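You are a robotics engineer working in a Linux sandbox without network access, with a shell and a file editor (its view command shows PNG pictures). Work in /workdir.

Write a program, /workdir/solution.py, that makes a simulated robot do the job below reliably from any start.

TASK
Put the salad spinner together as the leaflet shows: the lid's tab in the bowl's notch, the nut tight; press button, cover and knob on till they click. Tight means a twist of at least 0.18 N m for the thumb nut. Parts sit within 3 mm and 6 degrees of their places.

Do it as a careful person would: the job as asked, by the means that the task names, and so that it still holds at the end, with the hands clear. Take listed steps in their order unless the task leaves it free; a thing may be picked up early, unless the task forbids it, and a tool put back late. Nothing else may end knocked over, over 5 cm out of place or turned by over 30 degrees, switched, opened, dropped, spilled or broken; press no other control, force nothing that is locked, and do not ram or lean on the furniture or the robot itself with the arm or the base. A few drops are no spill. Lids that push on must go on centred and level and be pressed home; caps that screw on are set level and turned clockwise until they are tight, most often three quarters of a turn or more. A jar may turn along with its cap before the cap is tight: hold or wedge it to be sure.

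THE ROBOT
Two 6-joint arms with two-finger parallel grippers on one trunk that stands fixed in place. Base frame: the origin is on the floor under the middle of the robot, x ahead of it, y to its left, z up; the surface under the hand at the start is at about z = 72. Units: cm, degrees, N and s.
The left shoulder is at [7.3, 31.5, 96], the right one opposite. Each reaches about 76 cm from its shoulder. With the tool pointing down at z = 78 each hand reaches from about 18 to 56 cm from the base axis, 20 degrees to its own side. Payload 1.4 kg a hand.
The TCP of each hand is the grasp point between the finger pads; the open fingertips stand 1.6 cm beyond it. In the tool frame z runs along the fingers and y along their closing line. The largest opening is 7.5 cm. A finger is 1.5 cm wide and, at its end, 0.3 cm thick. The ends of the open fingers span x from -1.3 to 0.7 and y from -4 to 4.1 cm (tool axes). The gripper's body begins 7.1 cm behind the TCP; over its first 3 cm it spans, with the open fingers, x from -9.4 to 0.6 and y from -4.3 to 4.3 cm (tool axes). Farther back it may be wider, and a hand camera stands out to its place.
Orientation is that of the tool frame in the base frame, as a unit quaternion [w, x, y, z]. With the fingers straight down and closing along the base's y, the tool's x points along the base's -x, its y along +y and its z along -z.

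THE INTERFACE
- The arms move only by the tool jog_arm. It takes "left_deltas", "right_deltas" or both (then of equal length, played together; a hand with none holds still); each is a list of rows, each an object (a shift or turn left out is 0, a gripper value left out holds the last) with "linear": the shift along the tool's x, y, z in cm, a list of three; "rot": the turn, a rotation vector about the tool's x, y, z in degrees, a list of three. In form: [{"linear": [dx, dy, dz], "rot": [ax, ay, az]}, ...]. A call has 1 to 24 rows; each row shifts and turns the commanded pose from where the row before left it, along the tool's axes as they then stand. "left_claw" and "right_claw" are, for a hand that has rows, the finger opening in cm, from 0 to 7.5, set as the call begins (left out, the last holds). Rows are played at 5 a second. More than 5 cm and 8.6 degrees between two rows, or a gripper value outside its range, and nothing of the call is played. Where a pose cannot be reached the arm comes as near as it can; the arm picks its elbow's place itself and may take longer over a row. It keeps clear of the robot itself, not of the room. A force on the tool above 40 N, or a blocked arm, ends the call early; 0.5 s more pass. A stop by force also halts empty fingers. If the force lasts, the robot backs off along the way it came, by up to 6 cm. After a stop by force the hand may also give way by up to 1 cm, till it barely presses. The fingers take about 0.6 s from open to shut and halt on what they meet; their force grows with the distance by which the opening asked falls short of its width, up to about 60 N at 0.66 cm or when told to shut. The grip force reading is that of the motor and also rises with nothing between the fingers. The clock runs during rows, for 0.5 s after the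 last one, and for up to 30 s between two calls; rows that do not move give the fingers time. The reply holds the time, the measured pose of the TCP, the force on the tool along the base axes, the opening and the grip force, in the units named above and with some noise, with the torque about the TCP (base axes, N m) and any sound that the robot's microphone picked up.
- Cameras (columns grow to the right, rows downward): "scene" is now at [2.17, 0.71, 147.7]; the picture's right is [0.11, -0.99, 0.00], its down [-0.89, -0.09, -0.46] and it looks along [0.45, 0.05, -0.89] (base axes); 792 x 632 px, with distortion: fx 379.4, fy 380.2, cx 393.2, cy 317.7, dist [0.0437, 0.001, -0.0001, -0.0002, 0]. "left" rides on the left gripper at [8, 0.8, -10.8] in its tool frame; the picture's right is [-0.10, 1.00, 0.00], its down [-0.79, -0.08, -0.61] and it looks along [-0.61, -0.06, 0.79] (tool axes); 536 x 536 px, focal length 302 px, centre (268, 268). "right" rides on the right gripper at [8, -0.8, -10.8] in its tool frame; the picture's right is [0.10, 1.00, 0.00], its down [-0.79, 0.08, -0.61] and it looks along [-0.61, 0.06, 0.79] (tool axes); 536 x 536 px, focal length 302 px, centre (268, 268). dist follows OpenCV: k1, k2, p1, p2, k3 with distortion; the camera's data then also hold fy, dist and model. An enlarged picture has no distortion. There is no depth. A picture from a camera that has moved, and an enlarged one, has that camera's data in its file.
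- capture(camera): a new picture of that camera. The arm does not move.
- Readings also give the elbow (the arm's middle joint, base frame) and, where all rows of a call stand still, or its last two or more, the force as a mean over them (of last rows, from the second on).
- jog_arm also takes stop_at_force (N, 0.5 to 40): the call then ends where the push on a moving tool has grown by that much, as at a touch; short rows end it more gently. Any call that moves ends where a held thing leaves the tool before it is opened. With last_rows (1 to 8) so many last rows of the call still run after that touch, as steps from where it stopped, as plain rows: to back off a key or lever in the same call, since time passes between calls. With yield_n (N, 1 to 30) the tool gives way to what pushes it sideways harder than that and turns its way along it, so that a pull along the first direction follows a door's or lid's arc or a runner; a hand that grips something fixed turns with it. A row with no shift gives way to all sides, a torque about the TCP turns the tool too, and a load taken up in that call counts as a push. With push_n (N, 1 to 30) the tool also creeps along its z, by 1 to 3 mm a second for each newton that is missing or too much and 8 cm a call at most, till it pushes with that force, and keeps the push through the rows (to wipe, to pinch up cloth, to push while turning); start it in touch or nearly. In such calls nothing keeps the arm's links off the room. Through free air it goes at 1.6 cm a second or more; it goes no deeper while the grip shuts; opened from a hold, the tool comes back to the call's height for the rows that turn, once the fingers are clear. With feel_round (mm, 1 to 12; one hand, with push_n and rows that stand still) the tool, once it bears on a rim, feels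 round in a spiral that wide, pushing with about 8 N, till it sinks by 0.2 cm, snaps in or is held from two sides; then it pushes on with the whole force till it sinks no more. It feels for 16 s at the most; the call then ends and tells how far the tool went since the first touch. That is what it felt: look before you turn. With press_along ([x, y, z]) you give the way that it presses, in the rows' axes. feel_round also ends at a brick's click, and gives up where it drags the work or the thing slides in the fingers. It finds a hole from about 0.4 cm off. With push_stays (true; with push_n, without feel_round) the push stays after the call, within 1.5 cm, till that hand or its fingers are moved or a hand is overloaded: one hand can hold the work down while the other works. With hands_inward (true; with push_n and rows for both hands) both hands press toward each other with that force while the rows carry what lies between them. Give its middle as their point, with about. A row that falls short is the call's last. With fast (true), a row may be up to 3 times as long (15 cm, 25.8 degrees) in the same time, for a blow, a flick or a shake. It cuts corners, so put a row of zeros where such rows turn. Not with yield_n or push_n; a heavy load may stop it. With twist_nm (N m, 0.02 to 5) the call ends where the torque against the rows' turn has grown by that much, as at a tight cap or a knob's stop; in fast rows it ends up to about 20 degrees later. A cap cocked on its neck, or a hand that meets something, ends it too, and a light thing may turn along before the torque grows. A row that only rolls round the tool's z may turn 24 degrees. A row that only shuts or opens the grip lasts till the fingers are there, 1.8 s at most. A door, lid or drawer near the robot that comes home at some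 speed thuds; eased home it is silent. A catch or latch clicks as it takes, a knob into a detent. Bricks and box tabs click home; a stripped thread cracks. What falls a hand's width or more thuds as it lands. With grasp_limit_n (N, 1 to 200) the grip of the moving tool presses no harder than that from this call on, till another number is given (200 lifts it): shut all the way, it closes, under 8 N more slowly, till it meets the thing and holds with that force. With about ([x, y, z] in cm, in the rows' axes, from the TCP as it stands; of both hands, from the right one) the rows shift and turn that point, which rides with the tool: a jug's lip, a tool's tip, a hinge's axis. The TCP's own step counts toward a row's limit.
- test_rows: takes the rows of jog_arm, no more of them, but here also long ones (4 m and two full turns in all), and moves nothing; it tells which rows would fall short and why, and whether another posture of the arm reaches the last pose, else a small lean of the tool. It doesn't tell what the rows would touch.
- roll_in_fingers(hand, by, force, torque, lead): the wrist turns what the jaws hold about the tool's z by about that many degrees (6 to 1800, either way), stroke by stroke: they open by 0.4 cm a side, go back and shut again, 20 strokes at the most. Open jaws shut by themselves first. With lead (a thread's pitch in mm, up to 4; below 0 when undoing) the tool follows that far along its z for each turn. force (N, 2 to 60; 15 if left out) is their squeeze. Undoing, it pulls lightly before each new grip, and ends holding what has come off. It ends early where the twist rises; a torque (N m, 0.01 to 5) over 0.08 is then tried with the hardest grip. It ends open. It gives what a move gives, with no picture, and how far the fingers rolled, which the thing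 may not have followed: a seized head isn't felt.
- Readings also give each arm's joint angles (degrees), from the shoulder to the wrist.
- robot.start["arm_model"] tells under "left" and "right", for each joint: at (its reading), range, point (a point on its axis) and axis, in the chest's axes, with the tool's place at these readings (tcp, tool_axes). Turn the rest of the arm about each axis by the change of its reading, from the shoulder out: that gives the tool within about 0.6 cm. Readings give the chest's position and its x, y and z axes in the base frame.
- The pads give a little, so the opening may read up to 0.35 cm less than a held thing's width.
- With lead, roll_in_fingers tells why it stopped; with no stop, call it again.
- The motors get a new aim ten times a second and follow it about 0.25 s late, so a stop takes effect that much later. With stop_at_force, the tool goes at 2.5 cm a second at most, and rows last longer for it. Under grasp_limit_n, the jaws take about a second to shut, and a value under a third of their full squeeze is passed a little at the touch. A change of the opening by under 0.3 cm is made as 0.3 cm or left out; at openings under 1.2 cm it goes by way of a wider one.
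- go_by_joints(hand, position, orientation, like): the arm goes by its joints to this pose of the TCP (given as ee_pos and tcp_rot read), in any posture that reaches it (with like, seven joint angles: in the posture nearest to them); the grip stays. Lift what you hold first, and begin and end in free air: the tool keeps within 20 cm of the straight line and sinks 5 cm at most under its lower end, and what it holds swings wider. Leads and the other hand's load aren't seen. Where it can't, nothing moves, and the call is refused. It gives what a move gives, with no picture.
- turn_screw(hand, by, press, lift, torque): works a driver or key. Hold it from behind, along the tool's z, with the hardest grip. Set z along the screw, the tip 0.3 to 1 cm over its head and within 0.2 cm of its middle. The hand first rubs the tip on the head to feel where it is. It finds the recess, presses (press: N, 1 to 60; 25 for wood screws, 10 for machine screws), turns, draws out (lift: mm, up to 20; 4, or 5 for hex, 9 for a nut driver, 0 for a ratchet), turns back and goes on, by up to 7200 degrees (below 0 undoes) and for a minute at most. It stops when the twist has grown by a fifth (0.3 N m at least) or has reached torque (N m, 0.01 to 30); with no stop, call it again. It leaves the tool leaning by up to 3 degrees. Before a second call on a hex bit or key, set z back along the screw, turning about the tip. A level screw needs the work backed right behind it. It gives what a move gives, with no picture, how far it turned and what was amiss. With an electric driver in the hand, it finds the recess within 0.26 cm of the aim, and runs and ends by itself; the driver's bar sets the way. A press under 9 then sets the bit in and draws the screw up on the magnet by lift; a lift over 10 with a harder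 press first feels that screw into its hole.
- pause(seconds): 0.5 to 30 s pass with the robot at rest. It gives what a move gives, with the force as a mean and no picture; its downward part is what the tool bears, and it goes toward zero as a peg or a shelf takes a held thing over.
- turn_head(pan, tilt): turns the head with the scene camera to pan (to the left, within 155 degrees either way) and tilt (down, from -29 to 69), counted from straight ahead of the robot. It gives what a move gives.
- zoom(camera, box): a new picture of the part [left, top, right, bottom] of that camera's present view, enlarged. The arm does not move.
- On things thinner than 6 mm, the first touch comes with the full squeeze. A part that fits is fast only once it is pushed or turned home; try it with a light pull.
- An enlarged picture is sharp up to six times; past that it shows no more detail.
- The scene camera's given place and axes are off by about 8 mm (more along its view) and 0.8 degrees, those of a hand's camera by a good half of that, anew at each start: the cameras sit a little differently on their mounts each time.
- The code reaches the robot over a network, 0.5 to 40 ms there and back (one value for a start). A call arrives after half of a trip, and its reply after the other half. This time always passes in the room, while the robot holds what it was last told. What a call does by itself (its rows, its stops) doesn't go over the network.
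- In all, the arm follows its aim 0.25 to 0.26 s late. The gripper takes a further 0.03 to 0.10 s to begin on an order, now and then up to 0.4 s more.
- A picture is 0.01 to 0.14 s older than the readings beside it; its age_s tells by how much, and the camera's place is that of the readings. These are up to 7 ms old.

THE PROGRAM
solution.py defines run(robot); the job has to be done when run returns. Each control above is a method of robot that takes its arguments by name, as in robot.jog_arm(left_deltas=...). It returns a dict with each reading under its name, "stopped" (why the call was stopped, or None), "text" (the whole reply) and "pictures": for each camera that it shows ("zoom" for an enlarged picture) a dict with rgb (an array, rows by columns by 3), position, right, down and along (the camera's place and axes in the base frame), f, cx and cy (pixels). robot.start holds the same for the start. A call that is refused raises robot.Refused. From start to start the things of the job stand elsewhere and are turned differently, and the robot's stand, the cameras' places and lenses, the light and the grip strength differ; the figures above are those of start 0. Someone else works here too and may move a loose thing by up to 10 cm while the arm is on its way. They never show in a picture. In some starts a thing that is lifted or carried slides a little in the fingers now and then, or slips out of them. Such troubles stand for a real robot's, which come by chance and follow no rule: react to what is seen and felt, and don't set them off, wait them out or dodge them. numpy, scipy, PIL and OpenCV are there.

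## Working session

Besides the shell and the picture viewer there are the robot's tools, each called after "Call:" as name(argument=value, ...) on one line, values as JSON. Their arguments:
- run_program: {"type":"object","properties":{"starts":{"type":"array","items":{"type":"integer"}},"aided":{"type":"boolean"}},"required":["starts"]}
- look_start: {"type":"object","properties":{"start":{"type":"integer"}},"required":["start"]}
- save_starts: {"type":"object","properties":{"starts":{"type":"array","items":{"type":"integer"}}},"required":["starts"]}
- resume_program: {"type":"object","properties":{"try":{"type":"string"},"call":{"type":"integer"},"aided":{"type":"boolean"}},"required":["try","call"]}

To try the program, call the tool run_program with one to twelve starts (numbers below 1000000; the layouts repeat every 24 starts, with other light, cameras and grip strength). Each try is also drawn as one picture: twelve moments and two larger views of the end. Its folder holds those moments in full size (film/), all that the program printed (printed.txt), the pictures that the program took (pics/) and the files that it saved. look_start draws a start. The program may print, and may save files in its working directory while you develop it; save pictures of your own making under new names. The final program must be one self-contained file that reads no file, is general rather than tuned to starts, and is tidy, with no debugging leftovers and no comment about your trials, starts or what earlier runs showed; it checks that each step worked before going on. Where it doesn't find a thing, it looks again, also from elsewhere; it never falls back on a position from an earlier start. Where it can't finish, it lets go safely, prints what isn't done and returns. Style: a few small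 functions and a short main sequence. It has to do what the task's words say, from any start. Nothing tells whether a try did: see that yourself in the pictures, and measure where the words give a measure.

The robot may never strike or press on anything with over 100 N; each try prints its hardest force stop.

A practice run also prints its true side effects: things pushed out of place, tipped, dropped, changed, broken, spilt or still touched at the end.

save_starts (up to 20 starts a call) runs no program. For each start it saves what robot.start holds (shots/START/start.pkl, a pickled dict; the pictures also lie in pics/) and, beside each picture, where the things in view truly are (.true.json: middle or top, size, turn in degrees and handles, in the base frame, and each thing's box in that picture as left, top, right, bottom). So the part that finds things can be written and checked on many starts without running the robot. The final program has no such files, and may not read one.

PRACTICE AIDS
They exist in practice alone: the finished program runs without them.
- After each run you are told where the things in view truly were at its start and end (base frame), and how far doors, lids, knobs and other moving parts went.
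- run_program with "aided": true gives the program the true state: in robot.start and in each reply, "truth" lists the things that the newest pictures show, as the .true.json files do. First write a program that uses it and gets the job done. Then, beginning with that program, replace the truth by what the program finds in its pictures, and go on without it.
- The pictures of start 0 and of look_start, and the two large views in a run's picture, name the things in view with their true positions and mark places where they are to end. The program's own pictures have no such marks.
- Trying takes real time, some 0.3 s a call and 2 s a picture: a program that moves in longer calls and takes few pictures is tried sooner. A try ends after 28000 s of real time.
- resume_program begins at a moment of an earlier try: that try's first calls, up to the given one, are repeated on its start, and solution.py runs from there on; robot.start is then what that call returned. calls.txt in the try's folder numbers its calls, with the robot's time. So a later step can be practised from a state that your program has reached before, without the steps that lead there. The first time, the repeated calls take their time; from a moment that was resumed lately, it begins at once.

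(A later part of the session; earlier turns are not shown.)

```bash
cd /workdir && ls && wc -l src/*.py
```

```text
an1.py
an10.py
an2.py
an20.py
an21.py
an22.py
an23.py
an24.py
an3.py
an4.py
an5.py
an6.py
an7.py
an8.py
an9.py
build.py
calib.py
calib2.py
calib3.py
calib_f.py
dev.py
lg.sh
mont.py
mv.py
pics
plot.py
runs
shots
show.py
solution.py
src
src_ctx3
start0
v
   268 src/arm.py
   122 src/debug.py
    13 src/exp1.py
    32 src/exp2.py
    12 src/exp3.py
    25 src/exp4.py
    16 src/exp5.py
    11 src/exp_a.py
    22 src/exp_base.py
    30 src/exp_ins.py
    11 src/exp_put.py
   543 src/job.py
   100 src/kin.py
    66 src/models.py
    26 src/params.py
    83 src/parts.py
   158 src/plan.py
   114 src/survey.py
   240 src/vis.py
  1892 total
```

```bash
cd /workdir && cat src/job.py
```

```text
# ---------------------------------------------------------------- the job

STAND = Shape(prism(oblong(46, 96), 80, 90, at=(-7.5, 0)))
FOUND = 0.68
# The reading of the torque includes up to 0.2 N m of the joints' friction.
TIGHT = 0.42
# Till the nut holds it down, the crank tips by its own weight.
TIPPED = rise(0.67) @ turn(y=17)
TABLE_CORNERS = (28, 64, TABLE), (28, -64, TABLE), (80, 0, TABLE)
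COVERED = Shape(*SHAPES['lid'].lofts, *[piece + [AXLE[0] - 1.41, 0, 0] for piece in SHAPES['cover'].lofts])


class Failure(Exception):
    pass


def twin(part, T, like):
    """Of the poses that look the same as T, the one nearest to another."""
    spin = -yaw_of(inv(like) @ T)
    return T @ turn(z=part.period * round(spin / part.period) if part.period else spin)


def astray(T, seat):
    """How far a pose is from a seat: across and up in cm, and its tilt."""
    offset = inv(seat) @ T
    return np.array([np.linalg.norm(offset[:2, 3]), abs(offset[2, 3]), tilt(offset)])


def grounded(view, part, T, floor):
    """A small part's distance is told better by the table under it than by its size."""
    ray = unit(apply(T, part.shape.middle) - view.eye)
    return T if part.big else pose(ray * (floor - apply(T, part.shape.points)[:, 2].min()) / ray[2]) @ T


class Job:
    def __init__(self, robot):
        self.robot, self.head = robot, None
        self.arms = [Arm(robot, side) for side in SIDE]
        self.parts = make_parts()
        self.bowl, self.lid = self.parts['bowl'], self.parts['lid']
        self.bowl.placed = True
        dbg_begin(self)

    def others(self, part):
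        return [other for other in self.parts.values() if other is not part and other.pose is not None]

    def blockers(self, part, arm=None):
        """What may hide some of the part. Once on, the cover counts as a piece of the lid."""
        skipped = (self.bowl, self.parts['cover']) if self.lid.shape is COVERED else (self.bowl,)
        near = [(other.shape, other.pose) for other in self.others(part) if other not in skipped and
                np.linalg.norm(other.pose[:2, 3] - part.pose[:2, 3]) < other.shape.radius + part.shape.radius + 6]
        return near + ([arm.blocker()] if arm else [])

    def top(self):
        """The uppermost big part of the spinner so far."""
        return [part for part in self.parts.values() if part.big and part.placed][-1]

    # ------------------------------------------------------------ getting to know the scene

    def floor(self, view, spot):
        """The height of what the view shows at a spot: the lid, or else the table."""
        if self.lid.placed:
            height = self.lid.pose[2, 3]
            if np.linalg.norm(view.at_height(view.project(spot)[0], height + 1)[:2] - self.lid.pose[:2, 3]) < 10:
                return height
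        return TABLE + 0.4

    def viewpoints(self):
        """The scene camera, twice, and then the hand cameras over the table."""
        yield from (self.head, self.head)
        for arm in self.arms:
            for x, y, heading, lean in ((42, 22, -20, 0), (30, 36, 10, -20), (30, 10, -30, -20), (42, 40, 30, 0)):
                self.travel(arm, hand_pose((x, y * SIDE[arm.side], 98), heading * SIDE[arm.side], lean))
                yield arm
            self.park(arm)

    def find(self, part, floors=None, doubt=(0.5, 15)):
        """Look for the part on the whole table."""
        for eye in self.viewpoints():
            wide = eye.look(TABLE_CORNERS, 0)
            for spot in blobs(wide, part, self.others(part))[:8]:
                view, floor = eye.look([spot], part.shape.radius + 4), self.floor(wide, spot)
                score, T = locate(view, part, spot, floors or (floor,), doubt)
                dbg('  find', part.name, spot, score, dbg_pose(T))
                dbg_view('find %s: %.2f' % (part.name, score), view, [(part.shape, T)])
                if score > FOUND:
                    part.pose = grounded(view, part, T, floor)
                    return eye is self.head or self.park(eye)
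        raise Failure('the %s is nowhere to be seen' % part.name)

    def refind(self, part):
        """Look for the part where it was last seen, and else everywhere."""
        view = self.head.look([apply(part.pose, part.shape.middle)], part.shape.radius + 4)
        score, T = match(view, part, [part.pose], 2.0, (0.5, 8), self.blockers(part))
        dbg('  refind', part.name, score, dbg_pose(T))
        dbg_view('refind %s: %.2f' % (part.name, score), view, [(part.shape, T)])
        floor = apply(part.pose, part.shape.points)[:, 2].min()
        if score > 0.7:
            part.pose = grounded(view, part, T, floor if floor > 77 else TABLE + 0.4)
        else:
            self.find(part)

    def survey(self):
        for arm in self.arms:
            self.park(arm)
        self.head = Head(self.robot)
        big = [self.parts[name] for name in ('basket', 'drive plate', 'lid')]
        for part in big:
            self.find(part, (71.5, 73, 74.5), (2, 10))
        eye, up = self.head.pose[:3, 3], unit(np.median([part.pose[:3, 2] for part in big], axis=0))
        level = pose(eye, rot(np.degrees(np.cross(up, UP)))) @ pose(-eye)
        level = rise(BOARD - np.median([(level @ part.pose)[2, 3] for part in big] - np.array([0, 1.02, 1.12]))) @ level
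        for thing in big + [self.head]:
            thing.pose = level @ thing.pose
        self.find(self.bowl, (TABLE,), (0.15, 0.3))
        for part in sorted(self.parts.values(), key=lambda part: -part.shape.radius):
            if not part.big:
                self.find(part)

    def calibrate(self, arm):
        """Find the hand camera's place from the fingers that it shows, and the arm's offsets from the bowl."""
        way = self.bowl.pose[:2, 3] - [6, 30 * SIDE[arm.side]]
        heading, best, tips = np.degrees(np.arctan2(way[1], way[0])), 0, fingertips(7.5)
        for back, height, lean, swing in ((10, 22, 10, 0), (4, 20, 25, 15), (2, 18, 35, -15)):
            self.travel(arm, hand_pose(self.bowl.pose[:3, 3] + np.r_[-back * unit(way), height], heading + swing, lean))
            view = arm.look(apply(arm.pose, tips.points), 1.5)
            score, T = search(view, tips, [arm.pose], 1.5, doubt=(0.5, 0.3))[0]
            dbg('  lens', score, twist(np.eye(4), inv(arm.pose) @ T))
            dbg_view('lens: %.2f' % score, view, [(tips, T)])
            if score > best:
                best, arm.lens = score, inv(T) @ arm.pose @ arm.lens
            view = arm.look(apply(self.bowl.pose, self.bowl.shape.points), 5)
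            score, T = search(view, self.bowl.shape, [self.bowl.pose], 5, blockers=[arm.blocker()], doubt=(3, 8))[0]
            score, T = polish(view, self.bowl.shape, T, [arm.blocker()], (2, 5))
            dbg('  bowl', score, dbg_pose(T))
            dbg_view('bowl: %.2f' % score, view, [(self.bowl.shape, T)], [arm.blocker()])
            if score > 0.5:
                arm.learn(T, self.bowl.pose)
        self.park(arm)

    def track(self):
        """Follow the spinner if it has been shifted."""
        top = self.top()
        guesses = [top.pose @ turn(z=a) for a in (range(-30, 31, 5) if top.shape is COVERED else [0])]
        for slack in (1.0, 12.0):
            view = self.head.look(apply(top.pose, top.shape.points), slack + 0.5)
            score, T = match(view, top, guesses, slack, (1, 1, 0.03, 0.3, 0.3, 4), self.blockers(top) if slack < 2 else (), top.name != 'lid')
            dbg('  track', top.name, score, twist(top.pose, twin(top, T, top.pose)))
            dbg_view('track %s: %.2f' % (top.name, score), view, [(top.shape, T)], self.blockers(top))
            if score > 0.5:
                spin = wrap(yaw_of(inv(top.pose) @ T), top.period or 1) * (top.shape is COVERED or top.name == 'drive plate')
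                shift = pose([*T[:2, 3], 0]) @ turn(z=spin * (top is self.lid)) @ pose([*-top.pose[:2, 3], 0])
                for part in self.parts.values():
                    part.pose = shift @ part.pose if part.placed else part.pose
                top.pose = top.pose @ turn(z=spin * (top is not self.lid))
                return

    # ------------------------------------------------------------ moving about

    def travel(self, arm, target):
        """Up, in front of the leaflet, across and down."""
        points = hand_points(7.5)[:, :3]
        if arm.load:
            points = np.r_[points, apply(arm.held, arm.load.shape.points)]
        tops = [apply(part.pose, part.shape.points)[:, 2].max() for part in self.others(arm.load)]
        ends = [rise(max(0, max(tops, default=90) + 3 - apply(T, points)[:, 2].min())) @ T for T in (arm.pose, target)]
        drawn = [pose([min(0, 67 - apply(T, points)[:, 0].max()), 0, 0]) @ T for T in ends]
        near = np.linalg.norm((target - arm.pose)[:2, 3]) < 3
        arm.go(*([] if near else [ends[0], *drawn, ends[1]]), target)

    def park(self, arm):
        arm.unpin()
        self.travel(arm, arm.place(np.array([50 * SIDE[arm.side], 0, 0, -10, 0, 0])))

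    def seats(self, part):
        """The poses in which the part may go on: gears in mesh, the crank pointing outward."""
        def spin(name):
            return yaw_of(inv(self.bowl.pose) @ self.parts[name].pose)

        spins = np.arange(0.0, 360, 30 if part.name == 'drive plate' else part.period or 15)
        if part.name == 'large gear':
            spins -= wrap(spin('small gear'), 30) / 2
        if part.name == 'crank':
            spins -= 90 * round(spin('large gear') / 90)
        return [self.parts[part.mate].pose @ pose(part.seat) @ turn(z=a) for a in spins]

    def seat(self, part, like):
        return min(self.seats(part), key=lambda T: abs(yaw_of(inv(like) @ T)))

    def spots(self, part):
        return free_spots(self.head.look(TABLE_CORNERS, 0), part, self.others(part))

    def plan(self, part):
        obstacles = [(other.shape, other.pose, 0.5 if other.name in ('bowl', 'basket') else None) for other in self.others(part)]
        planner = Planner(self.arms, part, self.seats(part), obstacles + [(STAND, np.eye(4), None)])
        move = planner.direct(part.pose)
        if not part.big and (not move or move.cost > 3):
            move = planner.detour(part.pose, self.spots(part), move.cost if move else 20) or move
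        if not move:
            raise Failure('the %s is out of reach' % part.name)
        dbg('  plan', part.name, move.arm.side, 'home' if move.home else 'to ' + dbg_pose(move.goal), 'cost', move.cost, 'q', move.arm.joints(part.pose @ move.grip), move.arm.joints(move.goal @ move.grip), 'grip', move.grip[:3, 3])
        return move

    # ------------------------------------------------------------ taking

    def sight(self, arm, part, slack):
        """Refine the pose of a part on the table with the hand camera."""
        view = arm.look(apply(part.pose, part.shape.points), slack + 0.5)
        blockers = self.blockers(part, arm)
        score, T = match(view, part, [part.pose], slack, (slack / 2, 8), blockers)
        dbg('  sight', part.name, score, dbg_pose(T), twist(part.pose, twin(part, T, part.pose)))
        dbg_view('sight %s: %.2f' % (part.name, score), view, [(part.shape, T)], blockers)
        if score < 0.5:
            raise Mishap('it is not where it was')
        part.pose = twin(part, T, part.pose)

    def take(self, part, move):
        arm = move.arm
        arm.grip(7.5)
        self.travel(arm, rise(6) @ part.pose @ move.grip)
        self.sight(arm, part, 2.5)
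        arm.grip(move.width + 1.8)
        arm.go(rise(2.5) @ part.pose @ move.grip)
        self.sight(arm, part, 0.8)
        arm.settle(rise(2.0) @ part.pose @ move.grip, [0.2, 0.15, 0.5, 2, 2, 2], tries=3)
        arm.slide(rise(0.3) @ part.pose @ move.grip)
        self.sight(arm, part, 0.4)
        arm.settle(part.pose @ move.grip, [0.15, 0.12, 0.1, 2.5, 2.5, 2.5], tries=4)
        dbg('  at grip', arm.error(part.pose @ move.grip))
        arm.relax()
        arm.grip(0)
        dbg('  gripped', arm.opening, 'want', move.width, arm.error(part.pose @ move.grip))
        if not move.gripping():
            raise Mishap('the fingers missed it')
        arm.held, arm.load, arm.clicked, move.start = inv(arm.pose) @ part.pose, part, False, part.pose
        arm.go(rise(4) @ arm.pose)
        if not part.big:
            self.gauge(arm, arm.look(apply(arm.pose @ arm.held, part.shape.points), 1.1), True)

    def gauge(self, arm, view, wide):
        """Measure how the part sits in the fingers."""
        part = arm.load
        guess = part.pose = arm.pose @ arm.held
        blockers = self.blockers(part, arm)
        score, T = fit(view, part.shape, guess, blockers, (6, 3, 1.5), (0.05, 2))
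        if wide or score < 0.85 * arm.clarity:
            score, T = max((score, T), match(view, part, [guess], 0.8, (0.4, 8), blockers, False), key=first)
            arm.clarity = score
        dbg('  held', score, twist(guess, twin(part, T, guess)), 'opening', arm.opening)
        dbg_view('load %s: %.2f' % (part.name, score), view, [(part.shape, T)], blockers, only=wide or score < 0.45)
        if score < 0.45:
            raise Mishap('it has slipped')
        part.pose = twin(part, T, guess)
        arm.held = inv(arm.pose) @ part.pose

    # ------------------------------------------------------------ placing

    def watch_big(self, arm, wide):
        """Measure a big part in the hand with the scene camera."""
        part, guess = arm.load, arm.pose @ arm.held
        view, blockers = self.head.look(apply(guess, part.shape.points), 1.5), [arm.blocker(0.5)]
        score, T = fit(view, part.shape, guess, blockers, (20, 12, 6, 3, 1.8), (0.5, 2))
        if wide or score < 0.85 * arm.clarity:
            score, T = max((score, T), match(view, part, [guess], 2.5, (1.0, 6), blockers, False), key=first)
            arm.clarity = score
        T = twin(part, T, guess)
        dbg('  watch', part.name, score, dbg_pose(T), twist(guess, T))
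        dbg_view('watch %s: %.2f' % (part.name, score), view, [(part.shape, T)], blockers)
        if score < 0.4:
            raise Mishap('it has slipped')
        arm.pin(pose(guess[:3, 3]), pose(T[:3, 3]))
        arm.held = inv(arm.pose) @ T

    def register(self, arm, part, wide):
        """Measure the hand against the lid, in a picture of the part. Gives that picture."""
        view = arm.look(apply(part.pose, part.shape.points), 20 if wide else 3.5)
        shape, blockers = self.lid.shape, self.blockers(self.lid, arm)
        score, T = fit(view, shape, self.lid.pose, blockers, (12, 6, 3, 1.5), (0.5, 2) if wide else (0.2, 0.25))
        if wide or score < 0.5:
            score, T = max((score, T), *search(view, shape, [self.lid.pose], 2.5, None, blockers, doubt=(1, 3)), key=first)
            score, T = polish(view, shape, T, blockers, (0.5, 2))
        dbg('  lid', score, twist(self.lid.pose, T))
        if score < 0.4:
            dbg_view('lost lid: %.2f' % score, view, [(shape, T)], blockers)
            raise Mishap('the lid is out of sight')
        arm.pin(T, self.lid.pose)
        return view.moved(self.lid.pose @ inv(T))

    def watch_small(self, arm, wide):
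        """Measure the hand against the lid, and the part in the hand, in one picture."""
        part, mate = arm.load, self.parts[arm.load.mate]
        part.pose = arm.pose @ arm.held
        view = self.register(arm, part, wide)
        if not wide:
            self.gauge(arm, view, False)
        if mate.name == 'crank':
            score, T = fit(view, mate.shape, mate.pose, self.blockers(mate, arm), (12, 6, 3, 1.5), (0.2, 3))
            dbg('  mate', score, twist(mate.pose, T))
            mate.pose = T if score > 0.45 else mate.pose
        dbg_view('held %s' % part.name, view, [(part.shape, arm.pose @ arm.held)] + self.blockers(part), [arm.blocker()])

    def watch(self, move, wide=False):
        """Where the held part is from its seat, in the arm's axes."""
        arm = move.arm
        (self.watch_big if arm.load.big else self.watch_small)(arm, wide)
        arm.load.pose = arm.pose @ arm.held
        move.goal = self.seat(arm.load, move.goal)
        return -arm.error(move.goal @ inv(arm.held), arm.held[:3, 3])

    def over(self, move, height, outward=0.0, aside=0.0, spin=0.0):
        """The tool pose that holds the part over its seat, with the elbow as it will be at the seat."""
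        arm = move.arm
        q = np.clip(arm.joints(move.goal @ turn(z=spin) @ inv(arm.held)), STEADY, HIGH)
        T = arm.place(arm.lifted(q, arm.held[:3, 3], height))
        return pose(move.goal[:3, 3] + rot([0, 0, q[0]]) @ [outward, aside, height] - apply(T, arm.held[:3, 3])) @ T

    def align(self, move, height, tolerance, aside, spin):
        """Hold the part a little over the height, so that the shoulder's arc brings it down just inward of its place."""
        arm, point = move.arm, move.arm.held[:3, 3]
        limits = np.array([max(tolerance, 0.08), tolerance, max(tolerance, 0.2), *[1.2 if arm.load.shape.radius > 4 else 2.5] * 2, 1.2 if arm.load.period else 8])
        arm.slide(self.over(move, height + 0.55, spin=spin), point, free=False)
        slope = np.divide(*arm.jacobian(point)[[0, 2], 1])
        for _ in range(9):
            self.watch(move)
            target = self.over(move, height + 0.35, 0.35 * slope - 0.04, aside, spin)
            miss = arm.error(target, point)
            miss[0] -= slope * miss[2]
            dbg('  align', -miss)
            if np.all(np.abs(miss) < 1.3 * limits) or not arm.nudge(target, limits, point):
                break
        return 0.35 - miss[2]

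    def sink(self, move, height):
        """Lower the part to this height over its seat, if it goes easily."""
        arm, point = move.arm, move.arm.held[:3, 3]
        for _ in range(4):
            excess = -arm.error(self.over(move, height), point)[2]
            if excess > 0.1:
                arm.step(arm.lifted(arm.q, point, -min(excess + 0.1, 1)) - arm.q, free=False)
        return self.watch(move)

    def enter(self, move, height, tolerance):
        """Sink the part well past the height where it meets its mate."""
        arm, past = move.arm, max(height - 0.75, move.arm.load.drop)
        for aside, spin in zip((0, 0, 1, -1, 0, 0, 2, -2, 0, 0, 1, -1), (0, 0, 1, -1, 2, -2, 0, 0, 3, -3, 4, -4)):
            gap = self.align(move, height, tolerance, 0.04 * aside, spin * arm.load.play)
            arm.peck(gap, gap + min(0.4, height - past), arm.held[:3, 3])
            after = self.sink(move, past)
            dbg('  PECK', arm.load.name, height, 'to', after)
            if after[2] < past + 0.2 and np.linalg.norm(after[:2]) < tolerance + 0.35:
                return True
        return False

    def put(self, part, move):
        arm = move.arm
        self.travel(arm, self.over(move, part.gates[0][0] + 1.5))
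        self.watch(move, wide=True)
        arm.settle(self.over(move, part.gates[0][0] + 1.2), (0.3, 0.3, 0.4, 0.6, 0.6, 0.6), arm.held[:3, 3], 3)
        for height, tolerance in part.gates:
            if not self.enter(move, height, tolerance):
                raise Mishap('it would not go on')
        after = self.sink(move, part.drop - 0.3)
        dbg('  down', after)
        dbg_checkpoint(self, 'down ' + part.name, move)
        if part.name in ('button', 'cover', 'knob'):
            self.press(move)
        part.fast = arm.clicked or part.name == 'nut'
        self.let_go(arm, 0.4 if part.name == 'basket' else 1.0)
        part.pose = move.goal
        self.inspect(part, move)

    def press(self, move):
        arm, rest = move.arm, move.arm.q
        for force in (3, 6, 9, 12, 15, 18, 22, 26, 30, 34):
            if arm.clicked:
                break
            arm.push(rest, force, arm.held[:3, 3])
            dbg('  press', force, DBG['moves'][-1]['ft_force'], DBG['moves'][-1]['moment'], 'dq', arm.q - rest)
        arm.push(rest, 2, arm.held[:3, 3])
        if not arm.clicked:
            raise Mishap('it did not click')

    def grasp_nut(self, arm, nut):
        """Turn the open hand back round the nut and shut it. Gives the way for a stroke, which is empty if the grip is poor."""
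        path = arm.arc(apply(nut.pose, 0.85 * UP))
        arm.go(*map(arm.place, path[:np.abs(path - arm.q)[:, 5].argmin() + 1:6][::-1]))
        view = arm.look(apply(nut.pose, nut.shape.points), 1.5)
        score, T = search(view, nut.shape, [nut.pose], 1.0, None, [arm.blocker()], doubt=(0.3, 0.5))[0]
        dbg_view('nut: %.2f' % score, view, [(nut.shape, T)], [arm.blocker()])
        if score < 0.5:
            raise Mishap('it is out of sight')
        dbg('  stroke', len(path), score, (T - nut.pose)[:3, 3], arm.error(arm.place(path[0]), TIP)[:3])
        nut.pose = pose(T[:3, 3])
        path = arm.arc(apply(nut.pose, 0.85 * UP))
        arm.settle(arm.place(path[0]), (0.15, 0.1, 0.12, 3, 3, 3), TIP, 4)
        arm.relax()
        dbg('     at', arm.error(arm.place(path[0]), TIP)[:3])
        if np.abs(arm.error(arm.place(path[0]), TIP)[:3]).max() < 0.3:
            arm.grip(0, 200)
        return path if 2.2 < arm.opening < 2.62 else []

    def stroke(self, arm, nut):
        """Turn the nut as far as the arm can, bearing down so that the bowl stays. Gives whether the twist stopped it."""
        path, k, tight = self.grasp_nut(arm, nut), 0, False
        while k < len(path) and not tight:
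            arm.push(path[k], 12, TIP, moving=True)
            dbg('     turn', k, arm.opening, arm.error(arm.place(path[k]), TIP)[[2, 5]], 'M', arm.torque, level=1 if arm.torque > 0.16 or k + 3 >= len(path) else 2)
            k, tight = k + (3 if arm.torque < 0.2 and k + 3 < len(path) else 1), k > 0 and arm.torque > TIGHT
        dbg_truth('nut', 'bowl', 'crank arm')
        arm.relax()
        arm.grip(4.2)
        return tight

    def nut_height(self, arm, nut, crank):
        """How far the nut is over the crank's seat. The crank may have turned along."""
        path = arm.arc(apply(nut.pose, 3.5 * UP))
        self.travel(arm, arm.place(path[len(path) // 2]))
        seat, hub = self.seats(nut)[0] @ rise(-THREAD), self.parts['large gear'].pose @ pose(crank.seat)
        nut.pose = seat @ rise(np.clip((inv(seat) @ nut.pose)[2, 3], 0, THREAD))
        view = self.register(arm, nut, True)
        score, T = match(view, crank, [hub @ turn(z=a) for a in range(0, 360, 10)], 0.5, (0.2, 5), [(nut.shape, nut.pose), arm.blocker()])
        dbg('  crank', score, dbg_pose(T), astray(T, hub))
        dbg_view('crank: %.2f' % score, view, [(crank.shape, T)], [(nut.shape, nut.pose), arm.blocker()])
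        crank.pose = T if tilt(T) > 4 else hub @ turn(z=yaw_of(inv(hub) @ T))
        view = self.register(arm, nut, False)
        score, T = search(view, nut.shape, [nut.pose], 1.0, None, [arm.blocker()], doubt=(0.3, 0.5))[0]
        dbg('  nut', score, dbg_pose(inv(seat) @ T))
        dbg_view('nut: %.2f' % score, view, [(nut.shape, T)], [arm.blocker()])
        if score < 0.5:
            raise Mishap('it is out of sight')
        nut.pose = T
        return (inv(seat) @ T)[2, 3]

    def tighten(self):
        nut, crank = self.parts['nut'], self.parts['crank']
        arm = max(self.arms, key=lambda arm: len(arm.arc(nut.pose[:3, 3])))
        for _ in range(8):
            try:
                self.track()
                arm.grip(4.2)
                self.nut_height(arm, nut, crank)
                arm.slide(rise(-2.65) @ arm.pose, TIP)
                stopped = any(self.stroke(arm, nut) for _ in range(36))
                arm.slide(rise(2.5) @ arm.pose, TIP)
                nut.tight = self.nut_height(arm, nut, crank) < 0.15 and stopped
            except Mishap as mishap:
                print('nut: %s; trying again' % mishap)
                self.let_go(arm, max(4.2 - arm.opening, 0))
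            self.park(arm)
            if nut.tight:
                return
        raise Failure('the nut would not tighten')

    def lay(self, part, arm, goal):
        """Set the held part down on the table."""
        self.travel(arm, rise(2.5) @ goal @ inv(arm.held))
        arm.touch_down(rise(-2.5) @ goal @ inv(arm.held))
        part.pose = arm.pose @ arm.held
        dbg('  laid', dbg_pose(part.pose), 'lowest', apply(part.pose, part.shape.points)[:, 2].min())
        self.let_go(arm, 1.2)

    def let_go(self, arm, spread):
        arm.relax()
        arm.grip(arm.opening + spread)
        arm.held = arm.load = None
        arm.slide(rise(2.5) @ arm.pose, free=False)

    def inspect(self, part, move):
        """Check that the part sits on its seat."""
        if part.big:
            self.park(move.arm)
            view, blockers = self.head.look(apply(part.pose, part.shape.points), 1.5), self.blockers(part)
        else:
            view, blockers = self.register(move.arm, part, False), self.blockers(part, move.arm)
        places = [move.goal] + [move.goal @ TIPPED] * (part.name == 'crank')
        score, T = match(view, part, places, 1.0, (0.5, 5), blockers, part.big)
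        part.pose = min(places, key=lambda place: astray(T, place)[2])
        dbg('  INSPECT', part.name, score, dbg_pose(T), astray(T, part.pose), 'yaw', wrap(yaw_of(inv(move.goal) @ T), part.period or 1))
        dbg_view('inspect %s: %.2f' % (part.name, score), view, [(part.shape, T)], blockers)
        dbg_truth(part.name)
        if score < 0.4 or np.any(astray(T, part.pose) > ((0.6, 0.4, 2) if part.big else (0.25, 0.25, 8))):
            part.pose = T
            raise Mishap('it does not sit right')
        part.placed = True
        if part.name in ('small gear', 'large gear'):
            part.pose = part.pose @ turn(z=wrap(yaw_of(inv(part.pose) @ T), part.period))

    def recover(self, part, move):
        """Put back what is still held, and clear the hand."""
        arm = move.arm
        if arm.load:
            part.fast = arm.clicked or part.name == 'nut' and np.all(astray(arm.pose @ arm.held, move.goal) < (0.4, 0.3, 10))
        if arm.load and move.gripping() and not part.fast:
            low = move.start[2, 3] < 78
            self.lay(part, arm, move.start if low else resting(part, turn(), *self.spots(part)[0][:2], BOARD))
        else:
            self.let_go(arm, max(move.width + 1.2 - arm.opening, 0))

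    def mount(self, part):
        for _ in range(8):
            self.track()
            self.refind(part)
            if part.fast and astray(part.pose, self.seats(part)[0])[0] < 1:
                part.pose, part.placed = self.seat(part, part.pose), True
                return
            move = self.plan(part)
            try:
                self.take(part, move)
                dbg_checkpoint(self, 'held ' + part.name, move)
                if move.home:
                    self.put(part, move)
                else:
                    self.lay(part, move.arm, move.goal)
            except Mishap as mishap:
                print('%s: %s; trying again' % (part.name, mishap))
                dbg('  MISHAP', part.name, str(mishap))
                self.recover(part, move)
            self.park(move.arm)
            if part.placed:
                return
        raise Failure('the %s would not go on' % part.name)

    def assemble(self):
        for part in self.parts.values():
            if not part.placed:
                self.mount(part)
                dbg_checkpoint(self, part.name)
            if part.name == 'cover':
                self.lid.shape = COVERED
            if part.name == 'nut' and not part.tight:
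                self.tighten()
                dbg_checkpoint(self, 'tight')


def run(robot):
    job = Job(robot)
    job.survey()
    for arm in job.arms:
        job.calibrate(arm)
    dbg_checkpoint(job, 'survey')
    job.assemble()
```

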